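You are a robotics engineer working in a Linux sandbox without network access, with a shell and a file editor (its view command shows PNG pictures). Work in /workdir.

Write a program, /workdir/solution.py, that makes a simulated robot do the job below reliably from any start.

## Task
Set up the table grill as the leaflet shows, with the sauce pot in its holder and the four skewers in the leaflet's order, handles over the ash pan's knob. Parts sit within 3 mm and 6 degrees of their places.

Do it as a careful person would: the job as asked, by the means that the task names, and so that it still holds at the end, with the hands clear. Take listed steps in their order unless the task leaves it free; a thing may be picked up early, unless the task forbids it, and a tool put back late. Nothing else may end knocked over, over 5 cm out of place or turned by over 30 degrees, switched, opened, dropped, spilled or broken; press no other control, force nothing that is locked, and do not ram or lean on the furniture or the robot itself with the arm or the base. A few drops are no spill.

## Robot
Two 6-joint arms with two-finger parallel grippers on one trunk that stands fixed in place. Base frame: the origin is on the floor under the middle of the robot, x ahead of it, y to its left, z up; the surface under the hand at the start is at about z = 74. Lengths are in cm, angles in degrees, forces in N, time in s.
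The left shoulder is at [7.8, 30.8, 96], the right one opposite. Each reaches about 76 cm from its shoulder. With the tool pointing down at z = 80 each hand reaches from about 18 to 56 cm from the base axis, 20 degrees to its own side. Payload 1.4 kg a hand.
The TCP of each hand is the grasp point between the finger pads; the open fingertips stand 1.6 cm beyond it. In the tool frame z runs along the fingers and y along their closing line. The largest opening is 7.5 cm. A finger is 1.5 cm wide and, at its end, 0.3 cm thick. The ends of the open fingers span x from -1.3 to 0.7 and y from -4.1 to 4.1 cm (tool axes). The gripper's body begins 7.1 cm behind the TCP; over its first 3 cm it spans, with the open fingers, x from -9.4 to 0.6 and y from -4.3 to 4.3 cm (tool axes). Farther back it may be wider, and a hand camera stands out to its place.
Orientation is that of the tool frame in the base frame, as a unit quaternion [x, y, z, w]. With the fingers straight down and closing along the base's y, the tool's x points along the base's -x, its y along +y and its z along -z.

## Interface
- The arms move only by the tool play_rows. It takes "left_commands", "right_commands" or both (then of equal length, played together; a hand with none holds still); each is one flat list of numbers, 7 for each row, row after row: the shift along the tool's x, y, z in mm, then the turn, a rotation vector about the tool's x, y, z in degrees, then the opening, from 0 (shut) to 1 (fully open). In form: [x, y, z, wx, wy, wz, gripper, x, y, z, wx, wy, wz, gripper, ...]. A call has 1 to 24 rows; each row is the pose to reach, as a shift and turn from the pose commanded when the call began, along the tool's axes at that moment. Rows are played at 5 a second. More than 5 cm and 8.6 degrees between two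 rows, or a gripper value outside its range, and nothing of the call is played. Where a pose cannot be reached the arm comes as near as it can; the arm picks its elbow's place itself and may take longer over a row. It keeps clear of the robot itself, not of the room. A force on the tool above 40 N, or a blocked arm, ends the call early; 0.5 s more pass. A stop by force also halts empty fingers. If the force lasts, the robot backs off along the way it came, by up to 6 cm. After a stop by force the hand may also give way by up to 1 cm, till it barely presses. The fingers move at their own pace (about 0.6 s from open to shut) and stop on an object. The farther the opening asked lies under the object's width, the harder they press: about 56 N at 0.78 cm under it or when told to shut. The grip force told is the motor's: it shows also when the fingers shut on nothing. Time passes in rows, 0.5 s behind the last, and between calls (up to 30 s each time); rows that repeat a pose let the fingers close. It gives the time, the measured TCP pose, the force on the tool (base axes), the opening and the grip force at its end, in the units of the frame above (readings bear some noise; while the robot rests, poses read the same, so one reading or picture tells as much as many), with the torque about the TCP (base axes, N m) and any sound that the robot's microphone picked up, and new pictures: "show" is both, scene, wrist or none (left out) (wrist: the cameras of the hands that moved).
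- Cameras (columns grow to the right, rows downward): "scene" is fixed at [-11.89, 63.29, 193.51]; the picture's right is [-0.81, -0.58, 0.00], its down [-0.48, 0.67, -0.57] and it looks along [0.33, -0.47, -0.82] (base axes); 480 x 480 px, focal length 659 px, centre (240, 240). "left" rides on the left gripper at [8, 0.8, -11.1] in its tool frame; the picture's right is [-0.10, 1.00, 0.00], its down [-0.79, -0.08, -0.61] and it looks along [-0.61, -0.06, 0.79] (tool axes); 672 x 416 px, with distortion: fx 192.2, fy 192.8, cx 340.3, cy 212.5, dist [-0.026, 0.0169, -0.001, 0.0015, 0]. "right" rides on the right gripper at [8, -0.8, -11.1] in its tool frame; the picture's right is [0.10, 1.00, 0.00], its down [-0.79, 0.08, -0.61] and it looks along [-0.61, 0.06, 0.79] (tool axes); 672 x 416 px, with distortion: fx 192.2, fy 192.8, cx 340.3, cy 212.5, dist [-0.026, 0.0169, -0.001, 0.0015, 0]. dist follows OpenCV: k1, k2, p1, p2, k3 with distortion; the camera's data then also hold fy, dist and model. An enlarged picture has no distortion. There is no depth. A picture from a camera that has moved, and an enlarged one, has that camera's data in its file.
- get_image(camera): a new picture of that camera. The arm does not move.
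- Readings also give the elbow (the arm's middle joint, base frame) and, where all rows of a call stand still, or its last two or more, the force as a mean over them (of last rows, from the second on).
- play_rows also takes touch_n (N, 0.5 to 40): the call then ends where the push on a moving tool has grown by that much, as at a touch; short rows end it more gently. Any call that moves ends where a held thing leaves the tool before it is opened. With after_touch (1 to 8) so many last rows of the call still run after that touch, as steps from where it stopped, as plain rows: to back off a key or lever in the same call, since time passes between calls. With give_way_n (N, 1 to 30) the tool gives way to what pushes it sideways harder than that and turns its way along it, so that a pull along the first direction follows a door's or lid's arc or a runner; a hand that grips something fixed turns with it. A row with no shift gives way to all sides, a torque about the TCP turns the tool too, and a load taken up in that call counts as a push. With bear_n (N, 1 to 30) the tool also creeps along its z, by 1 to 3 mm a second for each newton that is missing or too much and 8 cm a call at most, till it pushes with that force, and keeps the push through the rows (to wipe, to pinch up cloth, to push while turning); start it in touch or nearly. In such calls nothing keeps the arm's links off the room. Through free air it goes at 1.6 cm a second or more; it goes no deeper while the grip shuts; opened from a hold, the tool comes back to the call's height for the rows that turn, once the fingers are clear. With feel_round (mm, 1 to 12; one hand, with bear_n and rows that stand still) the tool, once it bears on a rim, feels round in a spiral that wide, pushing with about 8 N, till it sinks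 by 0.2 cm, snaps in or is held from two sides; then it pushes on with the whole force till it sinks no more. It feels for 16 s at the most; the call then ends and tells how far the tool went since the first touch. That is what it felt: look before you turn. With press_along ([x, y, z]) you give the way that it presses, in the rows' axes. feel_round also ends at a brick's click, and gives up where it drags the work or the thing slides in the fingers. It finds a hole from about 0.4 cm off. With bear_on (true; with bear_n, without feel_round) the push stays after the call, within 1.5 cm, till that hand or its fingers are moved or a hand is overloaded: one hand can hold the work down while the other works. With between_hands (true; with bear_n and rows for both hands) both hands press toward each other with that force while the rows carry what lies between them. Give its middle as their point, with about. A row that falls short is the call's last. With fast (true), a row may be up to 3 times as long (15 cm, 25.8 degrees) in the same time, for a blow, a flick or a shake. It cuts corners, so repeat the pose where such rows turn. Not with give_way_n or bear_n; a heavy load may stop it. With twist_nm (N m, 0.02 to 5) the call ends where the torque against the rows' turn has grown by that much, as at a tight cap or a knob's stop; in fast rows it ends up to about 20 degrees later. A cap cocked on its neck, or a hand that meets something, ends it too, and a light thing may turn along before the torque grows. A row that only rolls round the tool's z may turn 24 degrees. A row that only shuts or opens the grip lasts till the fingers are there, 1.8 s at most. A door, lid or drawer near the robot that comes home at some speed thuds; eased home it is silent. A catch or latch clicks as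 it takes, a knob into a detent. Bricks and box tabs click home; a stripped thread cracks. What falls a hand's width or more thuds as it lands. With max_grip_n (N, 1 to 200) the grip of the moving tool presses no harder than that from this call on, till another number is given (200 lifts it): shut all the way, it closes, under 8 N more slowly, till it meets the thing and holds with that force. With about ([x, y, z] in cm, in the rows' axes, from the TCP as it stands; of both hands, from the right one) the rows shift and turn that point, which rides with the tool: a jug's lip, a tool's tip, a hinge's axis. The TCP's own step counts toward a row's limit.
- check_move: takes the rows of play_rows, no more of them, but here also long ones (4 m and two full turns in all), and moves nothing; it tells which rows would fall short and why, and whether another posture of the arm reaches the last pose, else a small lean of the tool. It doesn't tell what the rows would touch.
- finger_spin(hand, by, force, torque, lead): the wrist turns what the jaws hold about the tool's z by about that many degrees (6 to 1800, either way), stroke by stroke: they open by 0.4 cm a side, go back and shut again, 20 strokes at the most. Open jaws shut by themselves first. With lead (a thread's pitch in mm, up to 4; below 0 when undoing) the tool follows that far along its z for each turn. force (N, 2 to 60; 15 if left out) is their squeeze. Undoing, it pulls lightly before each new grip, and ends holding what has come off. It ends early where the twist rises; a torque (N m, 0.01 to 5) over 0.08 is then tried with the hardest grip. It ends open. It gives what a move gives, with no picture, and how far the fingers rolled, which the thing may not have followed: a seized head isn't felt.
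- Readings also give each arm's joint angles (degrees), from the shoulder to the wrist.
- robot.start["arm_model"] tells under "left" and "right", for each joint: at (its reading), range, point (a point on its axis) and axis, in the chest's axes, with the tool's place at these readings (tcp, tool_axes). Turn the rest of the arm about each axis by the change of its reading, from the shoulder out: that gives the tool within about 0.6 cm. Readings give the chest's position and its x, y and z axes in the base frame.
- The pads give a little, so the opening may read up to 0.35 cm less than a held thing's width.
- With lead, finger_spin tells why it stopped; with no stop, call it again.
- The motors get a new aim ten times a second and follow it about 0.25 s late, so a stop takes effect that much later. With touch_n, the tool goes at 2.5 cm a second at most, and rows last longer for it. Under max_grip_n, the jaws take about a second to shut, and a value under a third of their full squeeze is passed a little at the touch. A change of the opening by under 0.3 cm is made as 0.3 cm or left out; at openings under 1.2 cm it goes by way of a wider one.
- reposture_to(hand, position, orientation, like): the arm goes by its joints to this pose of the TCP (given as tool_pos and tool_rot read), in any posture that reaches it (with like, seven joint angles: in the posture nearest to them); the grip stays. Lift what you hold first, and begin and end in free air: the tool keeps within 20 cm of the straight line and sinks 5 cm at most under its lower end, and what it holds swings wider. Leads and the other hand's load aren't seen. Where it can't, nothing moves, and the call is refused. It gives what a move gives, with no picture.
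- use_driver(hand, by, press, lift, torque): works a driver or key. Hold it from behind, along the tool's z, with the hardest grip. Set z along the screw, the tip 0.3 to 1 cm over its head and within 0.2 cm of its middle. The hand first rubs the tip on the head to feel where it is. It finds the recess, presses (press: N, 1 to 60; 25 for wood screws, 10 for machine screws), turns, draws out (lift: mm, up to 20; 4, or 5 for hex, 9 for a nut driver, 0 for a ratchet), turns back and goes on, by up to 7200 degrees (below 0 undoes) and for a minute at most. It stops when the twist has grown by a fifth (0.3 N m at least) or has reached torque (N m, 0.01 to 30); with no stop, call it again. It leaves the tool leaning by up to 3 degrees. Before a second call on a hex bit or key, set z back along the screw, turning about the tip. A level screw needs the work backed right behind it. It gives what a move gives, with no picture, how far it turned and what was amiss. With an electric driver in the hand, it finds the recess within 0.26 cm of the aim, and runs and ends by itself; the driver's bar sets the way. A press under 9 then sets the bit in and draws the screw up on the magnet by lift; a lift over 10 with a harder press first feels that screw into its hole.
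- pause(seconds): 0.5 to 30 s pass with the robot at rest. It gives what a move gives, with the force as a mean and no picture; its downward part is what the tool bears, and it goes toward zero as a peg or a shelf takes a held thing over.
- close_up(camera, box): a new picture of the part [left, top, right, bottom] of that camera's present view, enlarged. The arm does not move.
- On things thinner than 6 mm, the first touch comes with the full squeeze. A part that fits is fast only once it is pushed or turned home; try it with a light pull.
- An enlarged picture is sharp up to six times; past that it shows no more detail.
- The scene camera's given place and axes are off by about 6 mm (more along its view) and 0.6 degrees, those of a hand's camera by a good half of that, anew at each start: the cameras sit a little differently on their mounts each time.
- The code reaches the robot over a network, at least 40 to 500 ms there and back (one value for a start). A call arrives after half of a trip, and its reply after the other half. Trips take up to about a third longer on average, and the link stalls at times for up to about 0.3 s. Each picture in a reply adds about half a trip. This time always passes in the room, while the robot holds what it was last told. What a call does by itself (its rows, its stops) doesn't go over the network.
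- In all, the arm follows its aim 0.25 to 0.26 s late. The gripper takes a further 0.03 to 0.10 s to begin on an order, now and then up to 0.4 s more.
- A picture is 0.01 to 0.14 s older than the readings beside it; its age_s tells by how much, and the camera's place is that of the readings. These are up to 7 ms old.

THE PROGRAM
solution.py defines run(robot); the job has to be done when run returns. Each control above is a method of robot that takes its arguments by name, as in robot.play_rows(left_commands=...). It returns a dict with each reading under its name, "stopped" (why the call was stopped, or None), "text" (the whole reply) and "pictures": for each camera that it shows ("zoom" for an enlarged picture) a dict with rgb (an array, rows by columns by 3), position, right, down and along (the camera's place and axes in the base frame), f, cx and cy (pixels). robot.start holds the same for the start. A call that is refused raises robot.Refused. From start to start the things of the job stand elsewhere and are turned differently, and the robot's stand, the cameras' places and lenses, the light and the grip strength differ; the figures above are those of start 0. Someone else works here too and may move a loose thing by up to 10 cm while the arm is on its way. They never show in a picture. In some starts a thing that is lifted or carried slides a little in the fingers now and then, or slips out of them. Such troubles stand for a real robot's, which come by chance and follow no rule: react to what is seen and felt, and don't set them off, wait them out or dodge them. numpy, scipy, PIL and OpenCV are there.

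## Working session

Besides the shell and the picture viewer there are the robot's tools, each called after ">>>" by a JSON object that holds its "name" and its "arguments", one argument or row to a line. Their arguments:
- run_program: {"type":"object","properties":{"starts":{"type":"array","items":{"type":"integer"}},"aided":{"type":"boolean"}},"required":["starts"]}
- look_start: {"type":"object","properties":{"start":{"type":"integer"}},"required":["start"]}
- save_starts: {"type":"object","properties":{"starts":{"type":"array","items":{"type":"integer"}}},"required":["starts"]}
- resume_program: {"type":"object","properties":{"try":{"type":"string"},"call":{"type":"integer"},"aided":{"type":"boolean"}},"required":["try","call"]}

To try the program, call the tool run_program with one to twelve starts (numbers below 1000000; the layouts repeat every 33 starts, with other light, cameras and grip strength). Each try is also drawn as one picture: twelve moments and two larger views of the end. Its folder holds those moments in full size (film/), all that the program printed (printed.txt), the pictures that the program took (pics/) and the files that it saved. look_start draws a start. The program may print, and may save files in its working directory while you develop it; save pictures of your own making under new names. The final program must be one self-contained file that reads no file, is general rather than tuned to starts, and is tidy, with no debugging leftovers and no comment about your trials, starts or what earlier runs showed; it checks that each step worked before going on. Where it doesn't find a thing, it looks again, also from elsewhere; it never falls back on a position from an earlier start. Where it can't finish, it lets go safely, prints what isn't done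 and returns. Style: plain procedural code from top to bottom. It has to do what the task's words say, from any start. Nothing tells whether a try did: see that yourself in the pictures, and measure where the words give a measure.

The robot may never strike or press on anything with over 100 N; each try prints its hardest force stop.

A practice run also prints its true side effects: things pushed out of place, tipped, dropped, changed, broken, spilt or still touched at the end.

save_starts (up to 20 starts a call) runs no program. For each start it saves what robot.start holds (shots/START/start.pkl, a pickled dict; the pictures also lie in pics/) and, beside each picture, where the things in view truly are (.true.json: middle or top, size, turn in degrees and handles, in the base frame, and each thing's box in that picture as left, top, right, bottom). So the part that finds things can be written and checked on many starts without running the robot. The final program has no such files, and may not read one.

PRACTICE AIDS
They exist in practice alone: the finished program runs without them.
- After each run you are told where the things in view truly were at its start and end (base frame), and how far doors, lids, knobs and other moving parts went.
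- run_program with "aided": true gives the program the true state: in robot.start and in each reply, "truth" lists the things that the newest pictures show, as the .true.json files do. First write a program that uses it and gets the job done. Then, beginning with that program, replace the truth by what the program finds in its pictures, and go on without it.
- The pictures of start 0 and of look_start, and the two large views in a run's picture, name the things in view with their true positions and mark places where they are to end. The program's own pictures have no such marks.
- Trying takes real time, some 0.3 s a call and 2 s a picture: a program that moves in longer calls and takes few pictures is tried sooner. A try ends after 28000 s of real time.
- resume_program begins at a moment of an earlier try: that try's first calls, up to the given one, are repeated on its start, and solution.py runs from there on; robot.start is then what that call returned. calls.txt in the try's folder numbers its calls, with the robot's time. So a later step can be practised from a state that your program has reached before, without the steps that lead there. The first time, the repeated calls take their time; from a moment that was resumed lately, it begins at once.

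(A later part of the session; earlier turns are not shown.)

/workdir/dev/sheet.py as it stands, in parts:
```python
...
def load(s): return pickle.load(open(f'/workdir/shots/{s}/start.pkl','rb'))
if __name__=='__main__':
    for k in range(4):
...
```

View /workdir/view/sheet2.png

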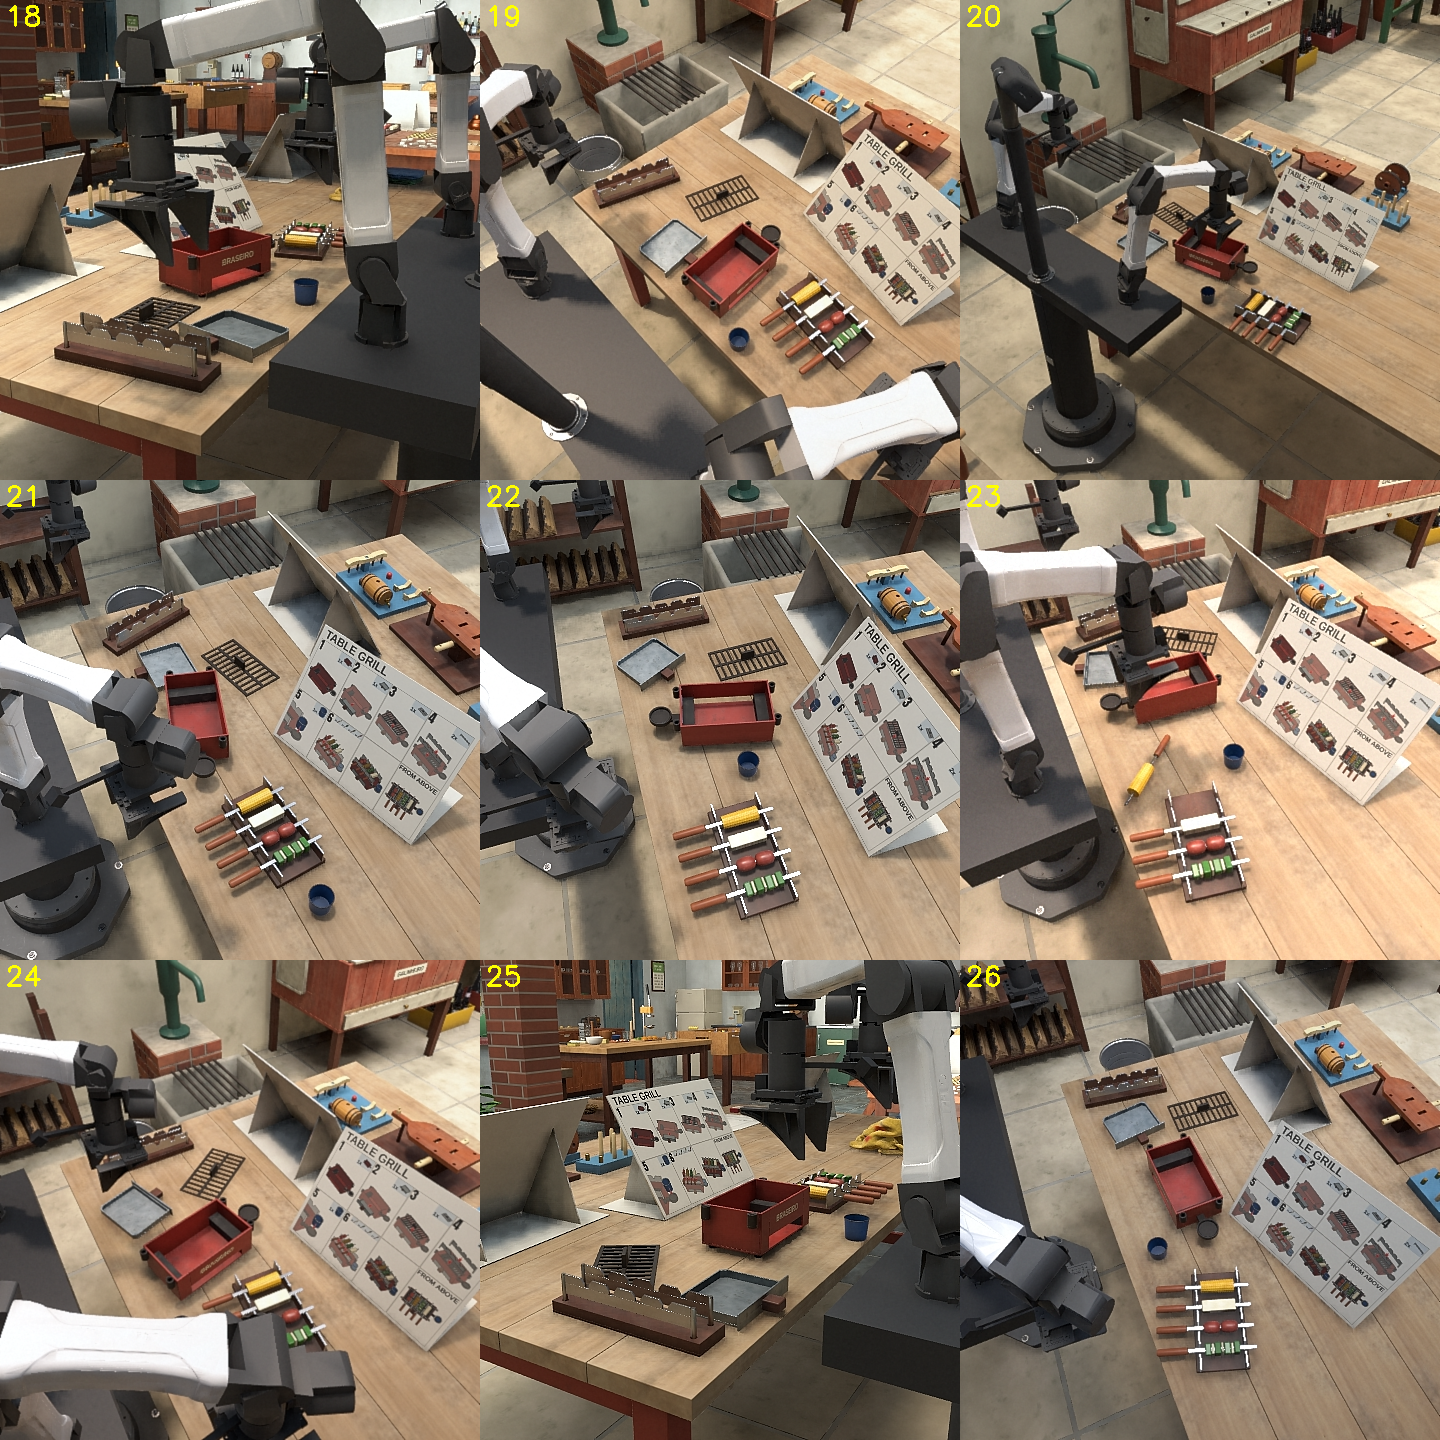

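View /workdir/view/sheet3.png

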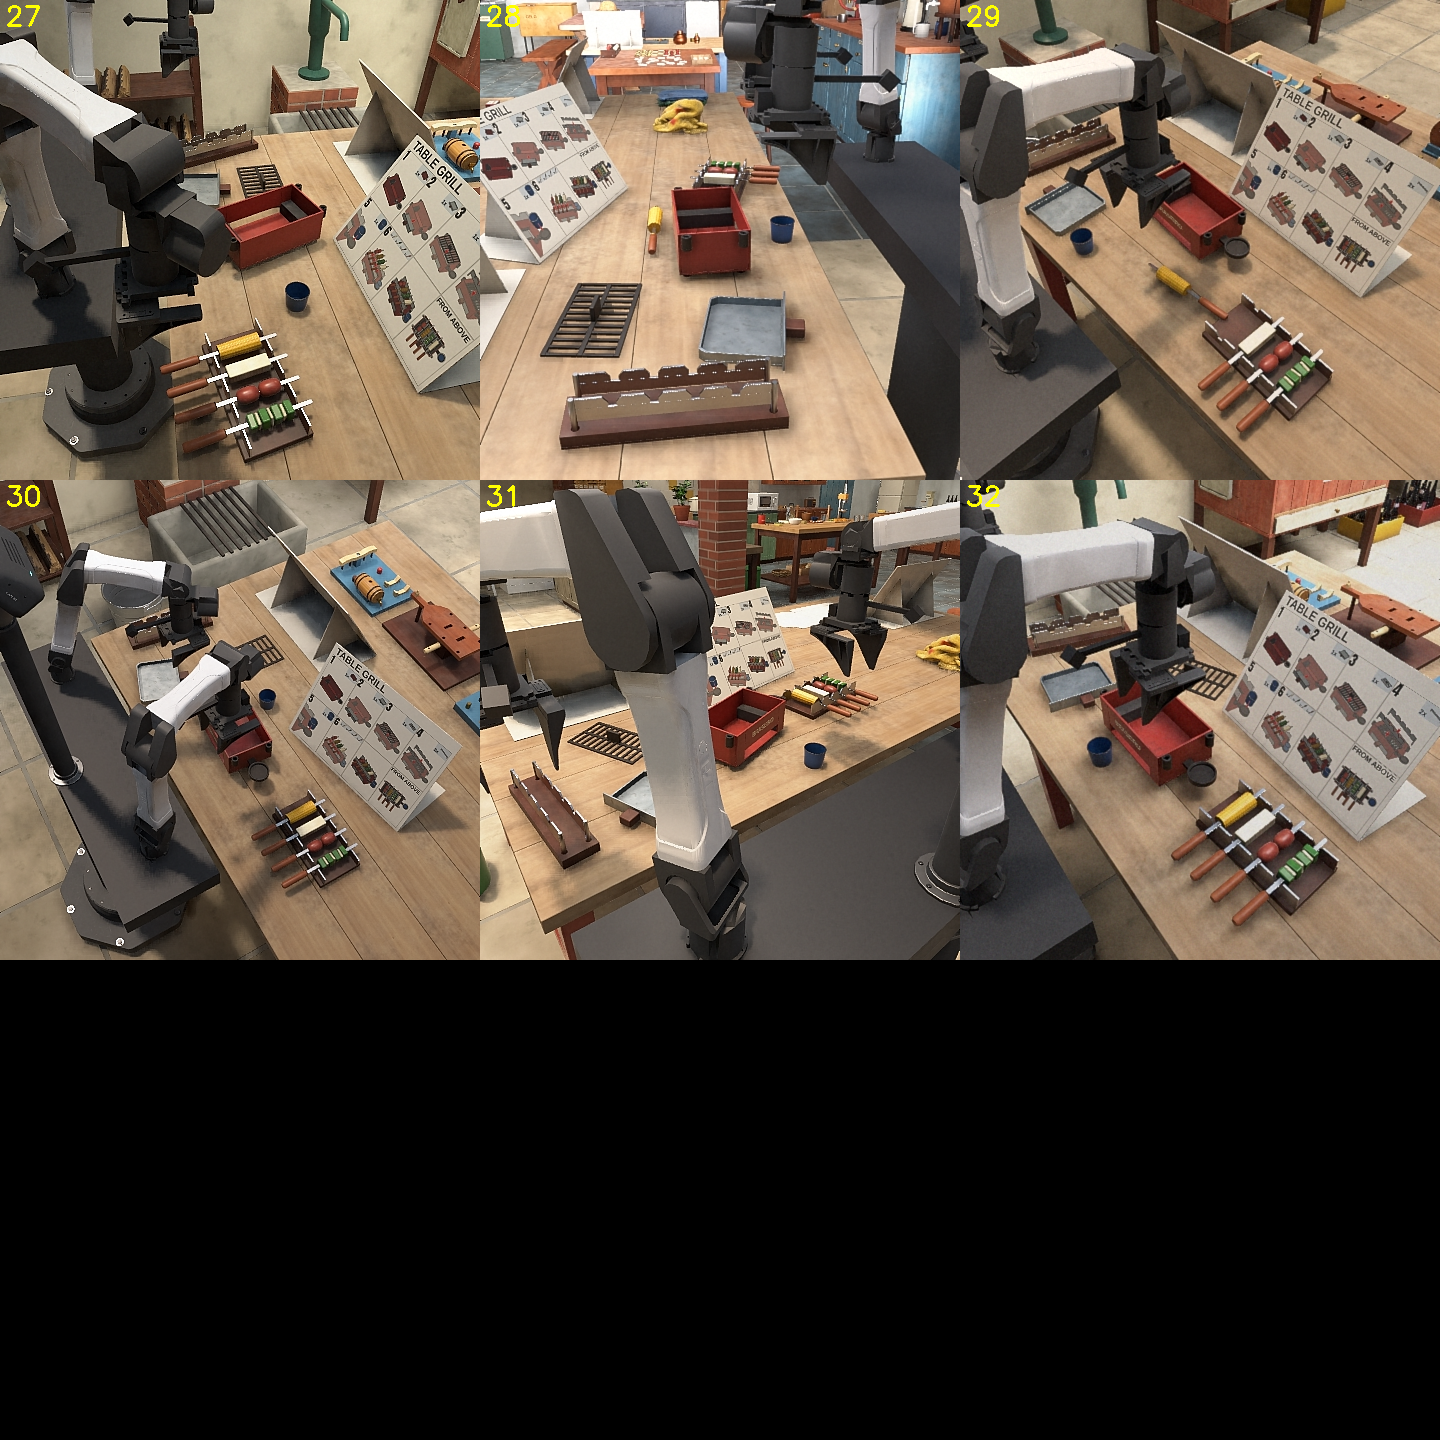

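>>> {"name": "look_start", "arguments": {
  "start": 3
}}

```text
t: 0.0
left_tool_pos: [26.33, 45.57, 98.36]
left_tool_rot: [-0.005, 1.0, -0.001, -0.006]
left_force: [0.2, -0.8, -0.3]
left_ft_torque: [-0.01, 0.0, 0.02]
left_opening: 7.5
left_gripper_force: 0.1
left_joint angles: [-32.1, 5.0, 0.0, 98.7, 77.0, 90.3, -31.5]
left_elbow: [9.61, 32.29, 122.3]
right_tool_pos: [25.58, -9.48, 102.38]
right_tool_rot: [-0.005, 1.0, 0.0, 0.002]
right_force: [-0.4, -0.1, -0.4]
right_ft_torque: [-0.01, -0.03, 0.01]
right_opening: 7.5
right_gripper_force: 0.1
right_joint angles: [40.7, 10.2, 0.0, 83.4, 86.2, 90.2, 40.0]
right_elbow: [11.1, -25.6, 122.0]
chest position: [-0.01, -0.01, 95.99]
chest axes: [[1.0, 0.0, 0.0], [0.0, 1.0, 0.0], [0.0, 0.0, 1.0]]
pictures: runs/003_start3/pics/000_scene.png, runs/003_start3/pics/000_right.png, runs/003_start3/pics/000_left.png
```

View /workdir/runs/003_start3/pics/000_scene.png

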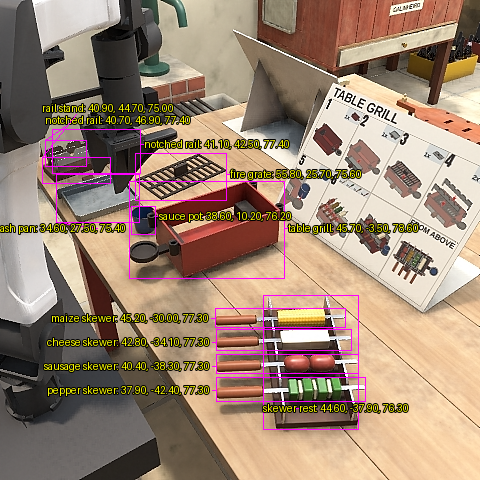

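```bash
cd /workdir; cat > solution.py <<'E'
import numpy as np, pickle
def run(robot):
    boxes=[[280,75,480,275],[305,85,385,165],[335,105,415,185],[375,125,455,205],[410,150,480,220],[280,150,350,220],[305,175,375,245],[345,195,415,265],[385,215,465,295],
           [125,170,290,290],[125,200,205,280],[210,175,290,255],[130,140,230,210],[50,160,145,230],[35,125,115,185],[210,290,370,440],[210,295,290,375],[280,295,360,375],[280,360,360,440]]
    out=[]
    for b in boxes:
        r=robot.close_up(camera='scene',box=b)
        p=r['pictures']['zoom']
        print(b,p['rgb'].shape,p['f'],p['cx'],p['cy'],r['t'] if 't' in r else None, list(p.keys()))
        out.append(p)
    print(r['text'])
    print(r.keys())
    print(robot.start['truth'])
    print([m for m in dir(robot) if not m.startswith('_')])
E
```

```text
(no output)
```

>>> {"name": "run_program", "arguments": {
  "starts": [3],
  "aided": true
}}

```text
start 3: the program ran to its end; ended at 7 s after 19 calls; force stops 0; side effects: none; picture: runs/004_start3/film.png
truly, at the start (base frame, cm): table grill middle [45.7, -3.5, 78.6], turned 178.0 degrees; ash pan middle [34.6, 27.5, 75.4], turned 179.0 degrees; fire grate middle [55.8, 25.7, 75.6], turned 8.0 degrees; notched rail middle [40.7, 46.9, 77.4], turned 6.0 degrees; notched rail middle [41.1, 42.5, 77.4], turned 6.0 degrees; sausage skewer middle [40.4, -38.3, 77.3], turned -121.0 degrees; maize skewer middle [45.2, -30.0, 77.3], turned -121.0 degrees; pepper skewer middle [37.9, -42.4, 77.3], turned -121.0 degrees; cheese skewer middle [42.8, -34.1, 77.3], turned -121.0 degrees; sauce pot middle [38.6, 10.2, 76.2], turned 7.0 degrees; rail stand middle [40.9, 44.7, 75.0], turned -84.0 degrees; skewer rest middle [44.6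, -37.9, 76.3], turned -121.0 degrees
truly, at the end (base frame, cm): table grill middle [45.7, -3.5, 78.6], turned 178.0 degrees; ash pan middle [34.6, 27.5, 75.4], turned 179.0 degrees; fire grate middle [55.8, 25.7, 75.6], turned 8.0 degrees; notched rail middle [40.7, 46.9, 77.4], turned 6.0 degrees; notched rail middle [41.1, 42.5, 77.4], turned 6.0 degrees; sausage skewer middle [40.4, -38.3, 77.3], turned -121.0 degrees; maize skewer middle [45.2, -30.0, 77.3], turned -121.0 degrees; pepper skewer middle [37.9, -42.4, 77.3], turned -121.0 degrees; cheese skewer middle [42.8, -34.1, 77.3], turned -121.0 degrees; sauce pot middle [38.6, 10.2, 76.2], turned 7.0 degrees; rail stand middle [40.9, 44.7, 75.0], turned -84.0 degrees; skewer rest middle [44.6, -37.9, 76.3], turned -121.0 degrees
ght', 'down', 'along', 'f', 'cx', 'cy', 'age_s', 'rgb']
[35, 125, 115, 185] (480, 480, 3) 3085.2 1230.0 750.0 None ['position', 'right', 'down', 'along', 'f', 'cx', 'cy', 'age_s', 'rgb']
[210, 290, 370, 440] (480, 480, 3) 1542.6 90.0 -135.0 None ['position', 'right', 'down', 'along', 'f', 'cx', 'cy', 'age_s', 'rgb']
[210, 295, 290, 375] (480, 480, 3) 3085.2 180.0 -330.0 None ['position', 'right', 'down', 'along', 'f', 'cx', 'cy', 'age_s', 'rgb']
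[280, 295, 360, 375] (480, 480, 3) 3085.2 -240.0 -330.0 None ['position', 'right', 'down', 'along', 'f', 'cx', 'cy', 'age_s', 'rgb']
[280, 360, 360, 440] (480, 480, 3) 3085.2 -240.0 -720.0 None ['position', 'right', 'down', 'along', 'f', 'cx', 'cy', 'age_s', 'rgb']
6.00 times; it has an f, cx and cy of its own
dict_keys(['stopped', 'text', '6.00 times; it has an f, cx and cy of its own', 'truth', 'pictures'])
[{'name': 'table grill', 'centre': [45.7, -3.5, 78.6], 'size': [31.5, 13.0, 9.2], 'yaw': 178.0, 'tilt': 0, 'foot_top_z': [74.0, 83.2]}, {'name': 'ash pan', 'centre': [34.6, 27.5, 75.4], 'size': [16.8, 15.3, 2.8], 'yaw': 179.0, 'tilt': 0, 'foot_top_z': [74.0, 76.8]}, {'name': 'fire grate', 'centre': [55.8, 25.7, 75.6], 'size': [20.4, 11.6, 3.2], 'yaw': 8.0, 'tilt': 0, 'foot_top_z': [74.0, 77.2]}, {'name': 'notched rail', 'centre': [40.7, 46.9, 77.4], 'size': [24.4, 0.8, 6.0], 'yaw': 6.0, 'tilt': 0, 'foot_top_z': [74.4, 80.4]}, {'name': 'notched rail', 'centre': [41.1, 42.5, 77.4], 'size': [24.4, 0.8, 6.0], 'yaw': 6.0, 'tilt': 0, 'foot_top_z': [74.4, 80.4]}, {'name': 'sausage skewer', 'centre': [40.4, -38.3, 77.3], 'size': [2.7, 22.1, 2.6], 'yaw': -121.0, 'tilt': 0, 'foot_top_z': [76.1, 78.6]}, {'name': 'maize skewer', 'centre': [45.2, -30.0, 77.3], 'size': [3.2, 22.1, 3.2], 'yaw': -121.0, 'tilt': 0, 'foot_top_z': [75.8, 78.9]}, {'name': 'pepper skewer', 'centre': [37.9, -42.4, 77.3], 'size': [2.8, 22.1, 2.7], 'yaw': -121.0, 'tilt': 0, 'foot_top_z': [76.0, 78.7]}, {'name': 'cheese skewer', 'centre': [42.8, -34.1, 77.3], 'size': [2.6, 22.1, 2.1], 'yaw': -121.0, 'tilt': 0, 'foot_top_z': [76.3, 78.4]}, {'name': 'sauce pot', 'centre': [38.6, 10.2, 76.2], 'size': [5.0, 5.0, 4.4], 'yaw': 7.0, 'tilt': 0, 'foot_top_z': [74.0, 78.4]}, {'name': 'rail stand', 'centre': [40.9, 44.7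, 75.0], 'size': [6.8, 27.0, 2.0], 'yaw': -84.0, 'tilt': 0, 'foot_top_z': [74.0, 76.0]}, {'name': 'skewer rest', 'centre': [44.6, -37.9, 76.3], 'size': [22.8, 12.0, 4.6], 'yaw': -121.0, 'tilt': 0, 'foot_top_z': [74.0, 78.6]}]
['Refused', 'start']
```

```bash
cd /workdir; ls runs/004_start3 runs/004_start3/pics; cat runs/004_start3/calls.txt | head -5; cat > dev/mont.py <<'E'
import sys,cv2,numpy as np
def mont(ims,cols,out,scale=1.0,labels=None):
    ims=[cv2.imread(i) if isinstance(i,str) else i for i in ims]
    if scale!=1: ims=[cv2.resize(i,None,fx=scale,fy=scale,interpolation=cv2.INTER_AREA if scale<1 else cv2.INTER_CUBIC) for i in ims]
    h=max(i.shape[0] for i in ims); w=max(i.shape[1] for i in ims)
    rows=(len(ims)+cols-1)//cols
    S=np.zeros((rows*h,cols*w,3),np.uint8)
    for k,i in enumerate(ims):
        if i.ndim==2: i=cv2.cvtColor(i,cv2.COLOR_GRAY2BGR)
        i=i.copy()
        if labels: cv2.putText(i,str(labels[k]),(4,16),0,0.5,(0,255,255),1)
        S[k//cols*h:k//cols*h+i.shape[0],k%cols*w:k%cols*w+i.shape[1]]=i
    cv2.imwrite(out,S)
if __name__=='__main__':
    import os
    mont(sys.argv[4:],int(sys.argv[2]),sys.argv[1],float(sys.argv[3]),[os.path.basename(a)[:-4] for a in sys.argv[4:]])
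E
python3 dev/mont.py view/a.png 3 1 $(ls runs/004_start3/pics/*zoom*.png | head -9); python3 dev/mont.py view/b.png 4 1 $(ls runs/004_start3/pics/*zoom*.png | tail -10)
```

```text
runs/004_start3:
calls.txt
film
film.png
pics
printed.txt
solution.py

runs/004_start3/pics:
000_left.json
000_left.png
000_right.json
000_right.png
000_scene.json
000_scene.png
001_zoom.json
001_zoom.png
002_zoom.json
002_zoom.png
003_zoom.json
003_zoom.png
004_zoom.json
004_zoom.png
005_zoom.json
005_zoom.png
006_zoom.json
006_zoom.png
007_zoom.json
007_zoom.png
008_zoom.json
008_zoom.png
009_zoom.json
009_zoom.png
010_zoom.json
010_zoom.png
011_zoom.json
011_zoom.png
012_zoom.json
012_zoom.png
013_zoom.json
013_zoom.png
014_zoom.json
014_zoom.png
015_zoom.json
015_zoom.png
017_zoom.json
017_zoom.png
018_zoom.json
018_zoom.png
019_zoom.json
019_zoom.png
020_zoom.json
020_zoom.png
1 0.1 s close_up
2 0.5 s close_up
3 0.9 s close_up
4 1.2 s close_up
5 1.6 s close_up
```

View /workdir/view/a.png

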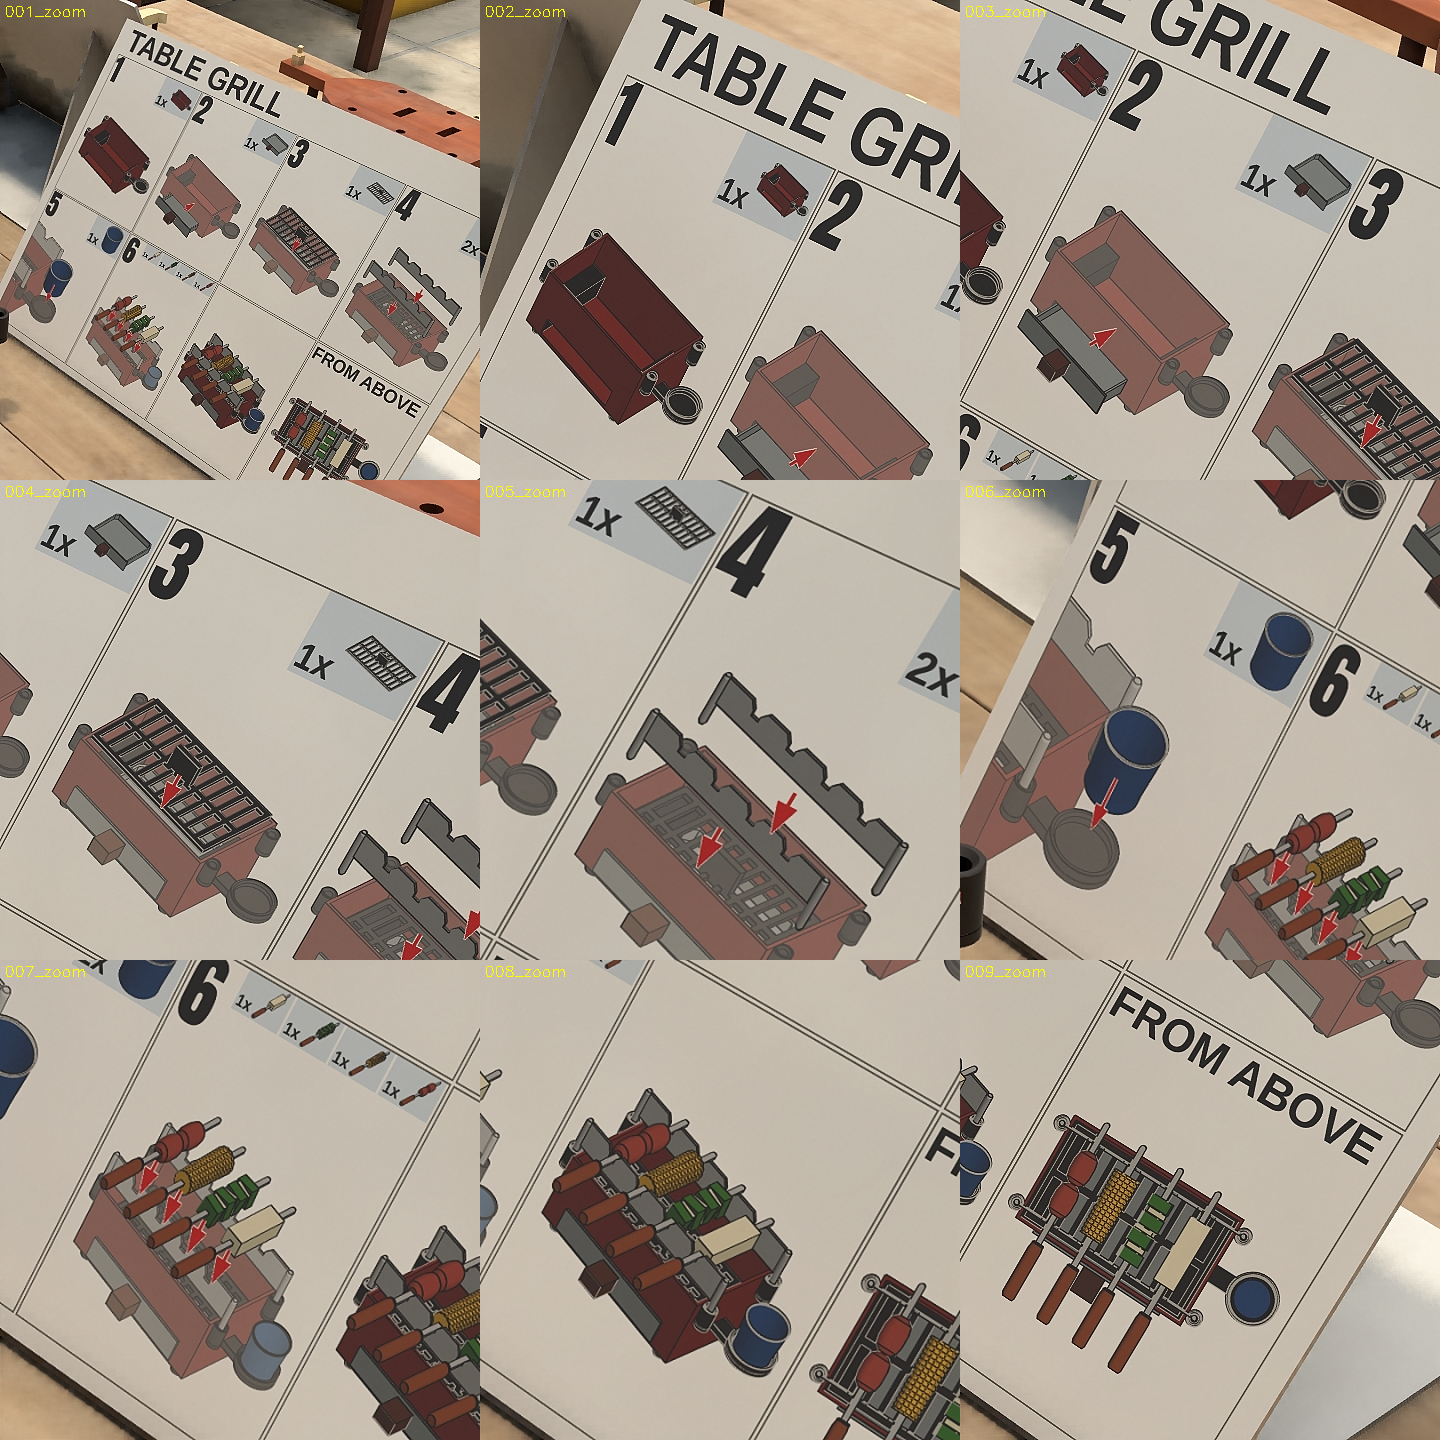

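View /workdir/view/b.png

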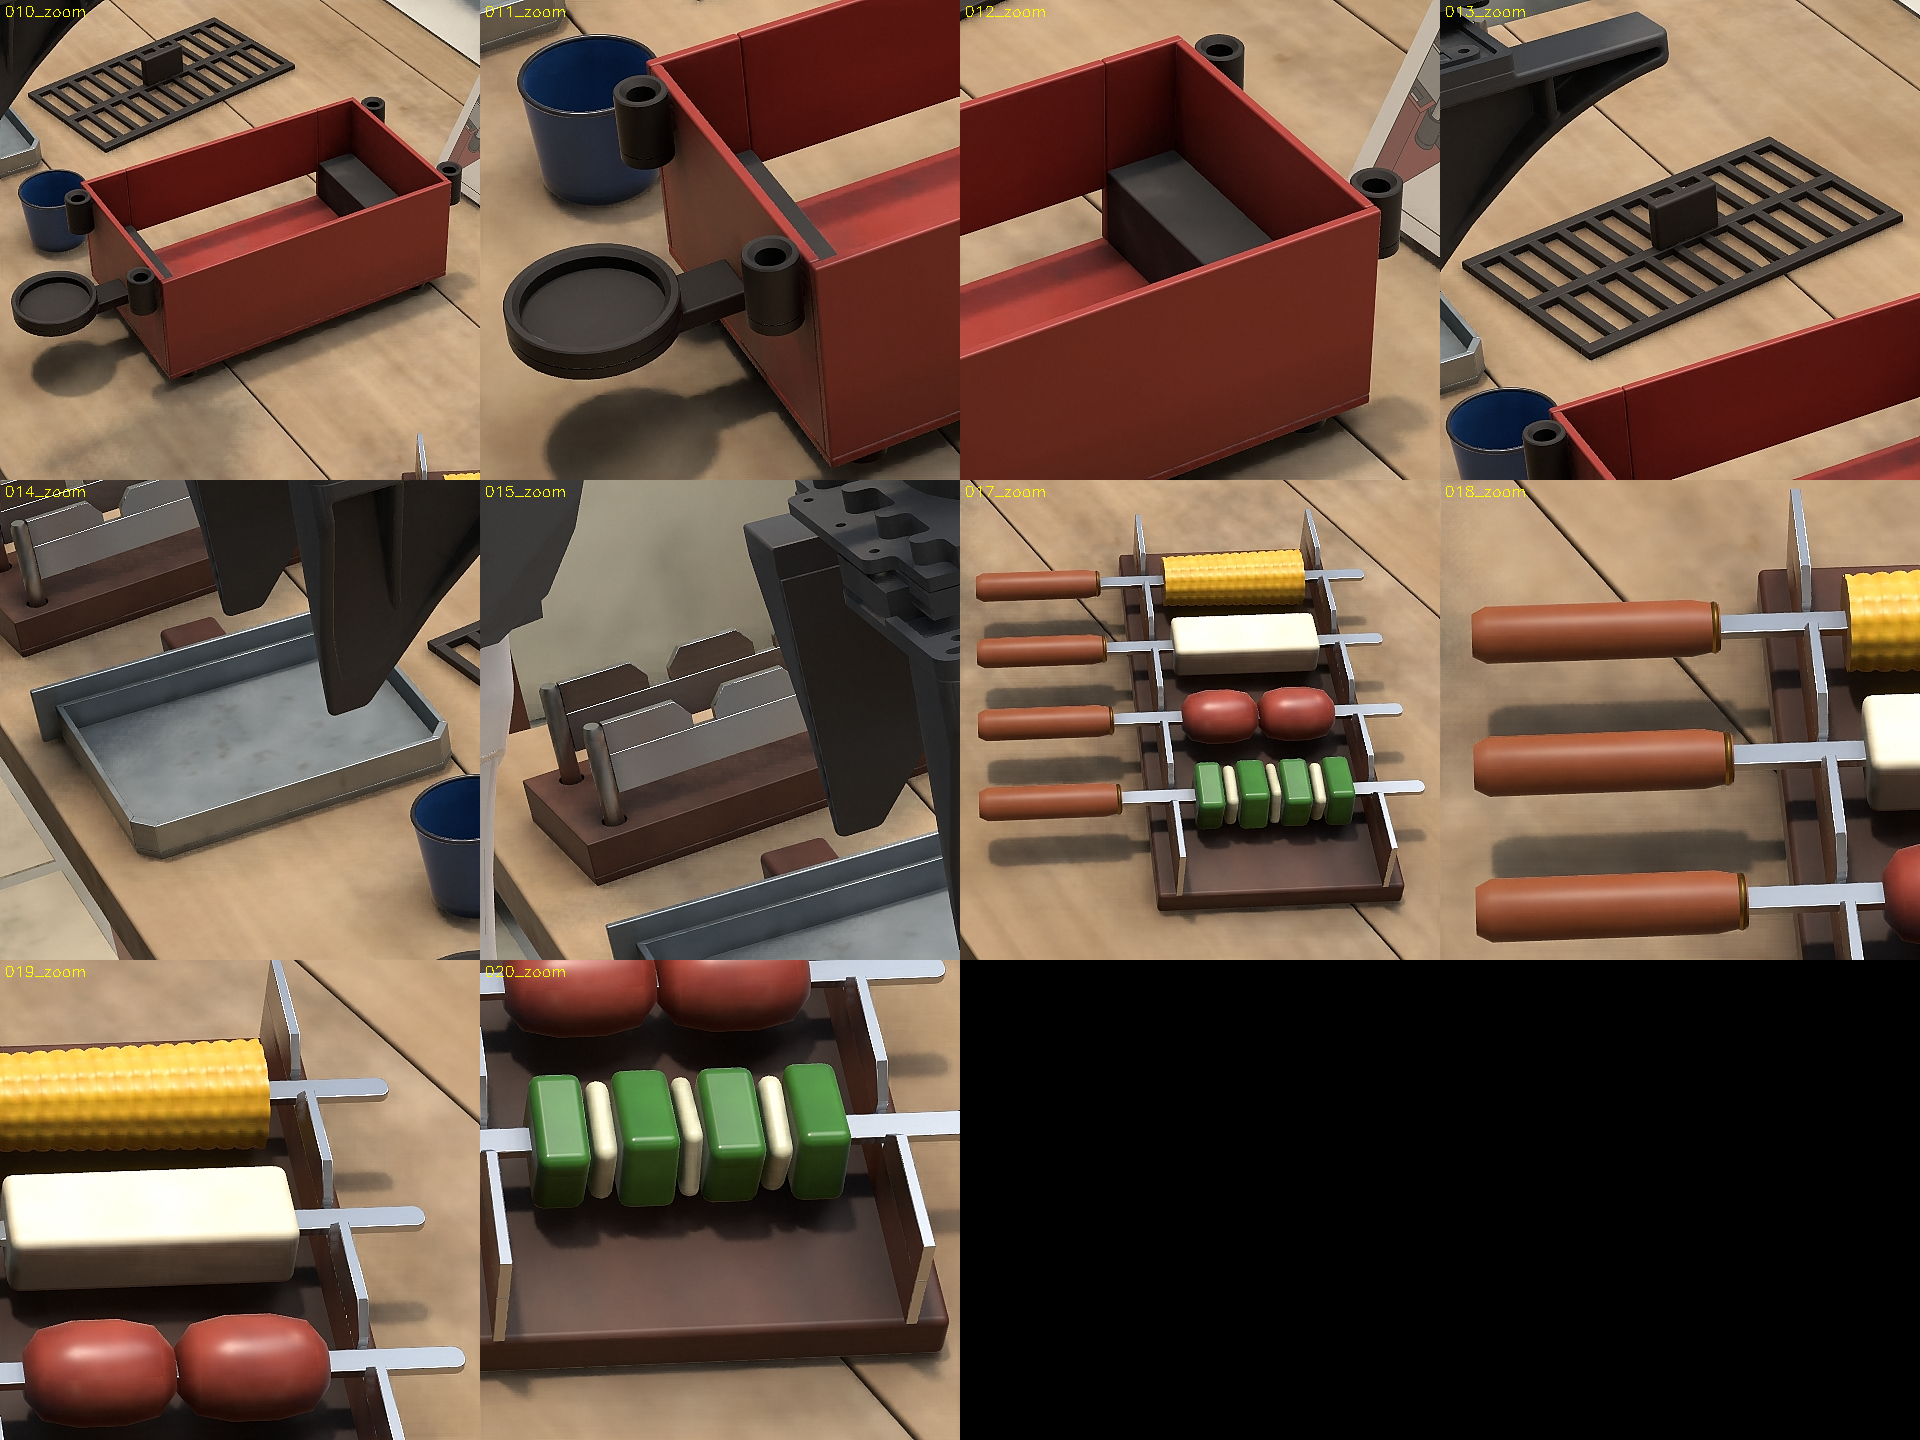

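```bash
cd /workdir; cat > dev/lay2.py <<'E'
import json,glob,pickle,numpy as np,collections
S=collections.defaultdict(set)
for s in range(33):
    T={}
    for c in ['scene','left','right']:
        for t in json.load(open(f'shots/{s}/pics/000_{c}.true.json'))['things']:
            S[t['name']].add((tuple(t['size']),tuple(t['foot_top_z']),t['tilt']))
            T[(t['name'],tuple(t['centre']))]=t
    for k,t in T.items():
        if k[0]=='leaflet' : print(s,t)
        if k[0]=='maize skewer' and t['centre'][2]<77 : print(s,t)
for k,v in S.items(): print(k,v)
np.set_printoptions(precision=3,suppress=True,linewidth=200)
from scipy.spatial.transform import Rotation as R
for s in [0,1,2,3]:
    d=pickle.load(open(f'shots/{s}/start.pkl','rb'))
    for h in ['left','right']:
        m=d['arm_model'][h]
        P=np.array(m['point']);A=np.array(m['axis']);at=np.array(m['at'])
        ref=np.array([0,0,0,90,90,90,0.])
        tcp=np.array(m['tcp']);Rt=np.array(m['tool_axes']).T
        for j in range(7):
            if j==2: continue
            r=R.from_rotvec(A[j]/np.linalg.norm(A[j])*np.radians(ref[j]-at[j])).as_matrix()
            P[j+1:]=(P[j+1:]-P[j])@r.T+P[j]; A[j+1:]=A[j+1:]@r.T; tcp=r@(tcp-P[j])+P[j]; Rt=r@Rt
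        p=d['pictures'][h]
        Rr=R.from_quat(d[h+'_tool_rot']).as_matrix()
        if s==0: print(h);print(P);print(A);print(tcp);print(Rt)
        print(s,h,tcp,'cam',Rr.T@(p['position']-d[h+'_tool_pos']),Rr.T@p['right'],Rr.T@p['along'],p['f'],p['fy'],p['cx'],p['cy'],p['dist'],p['rgb'].shape)
E
python3 dev/lay2.py
```

```text
5 {'name': 'leaflet', 'centre': [66.3, -40.8, 87.3], 'size': [42.0, 19.3, 26.5], 'yaw': -94.0, 'tilt': 0, 'foot_top_z': [74.0, 100.5], 'box': [111, 195, 350, 352]}
8 {'name': 'leaflet', 'centre': [70.7, -34.0, 87.3], 'size': [42.0, 19.3, 26.5], 'yaw': -91.0, 'tilt': 0, 'foot_top_z': [74.0, 100.5], 'box': [143, 227, 365, 385]}
12 {'name': 'maize skewer', 'centre': [40.8, -44.7, 75.4], 'size': [3.2, 22.1, 3.2], 'yaw': 83.0, 'tilt': 66, 'foot_top_z': [73.1, 77.7], 'box': [186, 71, 226, 195]}
13 {'name': 'maize skewer', 'centre': [56.9, -30.2, 75.4], 'size': [3.2, 22.1, 3.2], 'yaw': -113.0, 'tilt': 1, 'foot_top_z': [73.6, 77.2], 'box': [381, 229, 437, 276]}
15 {'name': 'maize skewer', 'centre': [51.7, -9.8, 75.4], 'size': [3.2, 22.1, 3.2], 'yaw': -10.0, 'tilt': 1, 'foot_top_z': [73.6, 77.2], 'box': [297, 210, 383, 234]}
15 {'name': 'leaflet', 'centre': [69.2, -28.9, 87.3], 'size': [42.0, 19.3, 26.5], 'yaw': -85.0, 'tilt': 0, 'foot_top_z': [74.0, 100.5], 'box': [137, 237, 347, 393]}
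17 {'name': 'maize skewer', 'centre': [55.6, -22.0, 75.4], 'size': [3.2, 22.1, 3.2], 'yaw': -85.0, 'tilt': 1, 'foot_top_z': [73.6, 77.2], 'box': [284, 190, 303, 260]}
23 {'name': 'maize skewer', 'centre': [31.0, -29.5, 75.4], 'size': [3.2, 22.1, 3.2], 'yaw': -48.0, 'tilt': 151, 'foot_top_z': [73.0, 77.8], 'box': [261, 53, 354, 175]}
28 {'name': 'maize skewer', 'centre': [57.0, -20.1, 75.4], 'size': [3.2, 22.1, 3.2], 'yaw': 179.0, 'tilt': 1, 'foot_top_z': [73.6, 77.2]}
29 {'name': 'maize skewer', 'centre': [40.0, -33.8, 75.8], 'size': [3.2, 22.1, 3.2], 'yaw': 4.0, 'tilt': 15, 'foot_top_z': [73.5, 78.1], 'box': [245, 155, 364, 172]}
32 {'name': 'leaflet', 'centre': [72.8, -31.9, 87.3], 'size': [42.0, 19.3, 26.5], 'yaw': -93.0, 'tilt': 0, 'foot_top_z': [74.0, 100.5], 'box': [160, 234, 383, 396]}
table grill {((31.5, 13.0, 9.2), (74.0, 83.2), 0)}
ash pan {((16.8, 15.3, 2.8), (74.0, 76.8), 0)}
fire grate {((20.4, 11.6, 3.2), (74.0, 77.2), 0)}
notched rail {((24.4, 0.8, 6.0), (74.4, 80.4), 0)}
sausage skewer {((2.7, 22.1, 2.6), (76.1, 78.6), 0)}
maize skewer {((3.2, 22.1, 3.2), (75.8, 78.9), 0), ((3.2, 22.1, 3.2), (73.6, 77.2), 1), ((3.2, 22.1, 3.2), (73.5, 78.1), 15), ((3.2, 22.1, 3.2), (73.1, 77.7), 66), ((3.2, 22.1, 3.2), (73.0, 77.8), 151)}
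pepper skewer {((2.8, 22.1, 2.7), (76.0, 78.7), 0)}
cheese skewer {((2.6, 22.1, 2.1), (76.3, 78.4), 0)}
sauce pot {((5.0, 5.0, 4.4), (74.0, 78.4), 0)}
rail stand {((6.8, 27.0, 2.0), (74.0, 76.0), 0)}
skewer rest {((22.8, 12.0, 4.6), (74.0, 78.6), 0)}
leaflet {((42.0, 19.3, 26.5), (74.0, 100.5), 0)}
left
[[ 6.    30.    -4.09 ]
 [ 7.995 29.995  0.   ]
 [ 7.995 29.995  0.   ]
 [ 7.998 29.998 26.397]
 [32.505 30.    32.399]
 [36.452 30.003 24.999]
 [32.502 30.002 21.467]]
[[ 0.  0. -1.]
 [-0.  1.  0.]
 [ 0.  0.  0.]
 [-0.  1. -0.]
 [-0.  1. -0.]
 [ 1.  0. -0.]
 [ 0. -0.  1.]]
[28.099 30.003  8.369]
[[-1. -0. -0.]
 [-0.  1.  0.]
 [ 0.  0. -1.]]
0 left [28.099 30.003  8.369] cam [  8.034   0.832 -11.166] [-0.097  0.995 -0.001] [-0.61  -0.059  0.791] 192.2 192.8 340.3 212.5 [-0.026  0.017 -0.001  0.002  0.   ] (416, 672, 3)
right
[[  6.    -30.     -4.09 ]
 [  8.001 -29.997   0.   ]
 [  8.001 -29.997   0.   ]
 [  7.998 -29.994  26.396]
 [ 32.493 -29.997  32.404]
 [ 36.45  -30.     25.001]
 [ 32.496 -30.001  21.474]]
[[ 0.  0.  1.]
 [ 0.  1.  0.]
 [ 0.  0.  0.]
 [ 0.  1. -0.]
 [ 0.  1. -0.]
 [-1. -0. -0.]
 [ 0.  0. -1.]]
[ 28.097 -30.002   8.369]
[[-1. -0.  0.]
 [-0.  1.  0.]
 [-0.  0. -1.]]
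0 right [ 28.097 -30.002   8.369] cam [  8.018  -0.78  -11.024] [ 0.098  0.995 -0.001] [-0.609  0.061  0.791] 192.2 192.8 340.3 212.5 [-0.026  0.017 -0.001  0.002  0.   ] (416, 672, 3)
1 left [28.096 30.005  8.371] cam [  8.184   0.849 -11.071] [-0.097  0.995  0.001] [-0.61  -0.06   0.791] 192.2 192.8 340.3 212.5 [-0.026  0.017 -0.001  0.002  0.   ] (416, 672, 3)
1 right [ 28.101 -30.002   8.367] cam [  7.831  -0.806 -10.756] [ 0.098  0.995 -0.   ] [-0.61   0.06   0.791] 192.2 192.8 340.3 212.5 [-0.026  0.017 -0.001  0.002  0.   ] (416, 672, 3)
2 left [28.095 30.001  8.375] cam [  8.053   0.821 -11.221] [-0.098  0.995  0.001] [-0.609 -0.061  0.791] 192.2 192.8 340.3 212.5 [-0.026  0.017 -0.001  0.002  0.   ] (416, 672, 3)
2 right [ 28.097 -29.996   8.371] cam [  8.03   -0.762 -10.973] [ 0.098  0.995 -0.   ] [-0.609  0.06   0.791] 192.2 192.8 340.3 212.5 [-0.026  0.017 -0.001  0.002  0.   ] (416, 672, 3)
3 left [28.098 29.999  8.366] cam [  8.058   0.787 -11.216] [-0.096  0.995 -0.001] [-0.609 -0.058  0.791] 192.2 192.8 340.3 212.5 [-0.026  0.017 -0.001  0.002  0.   ] (416, 672, 3)
3 right [ 28.098 -30.007   8.367] cam [  8.014  -0.78  -11.022] [ 0.099  0.995 -0.   ] [-0.609  0.061  0.791] 192.2 192.8 340.3 212.5 [-0.026  0.017 -0.001  0.002  0.   ] (416, 672, 3)
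```

```bash
cd /workdir; cat > dev/kin.py <<'E'
import numpy as np
from scipy.spatial.transform import Rotation
SIDE={'left':1.0,'right':-1.0}
UPPER,FORE,FORE_BEND=26.4,np.hypot(24.5,6.0),np.arctan2(6.0,24.5)
LOW=np.array([-148,-88,2,-88,2,-118.]);HIGH=np.array([173,118,175,88,178,118.])
def rx(a): c,s=np.cos(a),np.sin(a); return np.array([[1,0,0],[0,c,-s],[0,s,c]])
def ry(a): c,s=np.cos(a),np.sin(a); return np.array([[c,0,s],[0,1,0],[-s,0,c]])
def rz(a): c,s=np.cos(a),np.sin(a); return np.array([[c,-s,0],[s,c,0],[0,0,1]])
def pose(R=None,p=(0,0,0)):
    T=np.eye(4)
    if R is not None: T[:3,:3]=R
    T[:3,3]=p
    return T
DOWN=np.diag([-1.,1,-1])
def fk(hand,q,links=False):
    s=SIDE[hand]; a=np.radians(q)
    R1=rz(-s*a[0]); p=np.array([6,30*s,96.])+R1@[2,0,0]; P=[p]
    R=R1@ry(a[1]); p=p+R@[0,0,26.4]; P.append(p)
    R=R@ry(a[2]-np.pi/2); p=p+R@[24.5,0,6.0]; P.append(p)
    R=R@ry(a[3]-np.pi/2); p=p+R@[0,0,-7.4]; P.append(p)
    R=R@rx(s*(a[4]-np.pi/2))@rz(s*a[5]); p=p+R@[-4.4,0,-16.63]
    T=pose(R@DOWN,p)
    return (T,P) if links else T
def ik(hand,T):
    s=SIDE[hand]; R=T[:3,:3]@DOWN
    w=T[:3,3]+R@[4.4,0,16.63]-[6,30*s,96.]
    az=np.arctan2(w[1],w[0]); M=rz(-az)@R
    roll=np.arcsin(np.clip(-M[1,2],-1,1)); pitch=np.arctan2(M[0,2],M[2,2]); spin=np.arctan2(M[1,0],M[1,1])
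    x=np.hypot(w[0],w[1])-2+7.4*np.sin(pitch); z=w[2]+7.4*np.cos(pitch)
    d=np.hypot(x,z); c=(d*d-UPPER**2-FORE**2)/(2*UPPER*FORE)
    if abs(c)>1: return None
    b=np.arccos(c)
    a1=np.arctan2(x,z)-np.arctan2(FORE*np.sin(b),UPPER+FORE*np.cos(b))
    a2=b+FORE_BEND
    a3=pitch-a1-a2+np.pi
    return np.degrees([-s*az,a1,a2,a3,np.pi/2+s*roll,s*spin])
def six(q): return np.delete(np.array(q,float),2)
if __name__=='__main__':
    import pickle
    np.set_printoptions(precision=2,suppress=True)
    for s in range(5):
        d=pickle.load(open(f'/workdir/shots/{s}/start.pkl','rb'))
        for h in SIDE:
            q=six(d['arm_model'][h]['at']);T=fk(h,q)
            print(T[:3,3]-d[h+'_tool_pos'],np.degrees((Rotation.from_matrix(T[:3,:3])*Rotation.from_quat(d[h+'_tool_rot']).inv()).as_rotvec()),ik(h,T)-q)
E
python3 dev/kin.py
```

```text
[-0.01 -0.   -0.01] [-0.04 -0.04  0.03] [ 0. -0.  0. -0.  0.  0.]
[0.   0.01 0.  ] [-0.05  0.01  0.02] [-0. -0.  0.  0.  0. -0.]
[-0.01 -0.   -0.  ] [-0.09  0.05  0.04] [ 0. -0.  0. -0.  0. -0.]
[-0.02  0.02  0.  ] [-0.01  0.03 -0.01] [-0. -0.  0. -0.  0. -0.]
[ 0.03 -0.01 -0.01] [-0.08 -0.01 -0.07] [-0. -0.  0. -0.  0. -0.]
[-0.03 -0.01 -0.01] [ 0.02  0.02 -0.04] [ 0.  0.  0. -0.  0.  0.]
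[0.   0.   0.01] [ 0.04 -0.    0.05] [ 0. -0. -0.  0.  0.  0.]
[ 0.01 -0.01  0.  ] [ 0.01 -0.01  0.06] [-0. -0.  0. -0.  0. -0.]
[-0.01  0.    0.  ] [ 0.01 -0.01  0.03] [ 0. -0.  0. -0.  0. -0.]
[-0.02  0.    0.01] [ 0.1  -0.    0.06] [-0. -0.  0.  0.  0. -0.]
```

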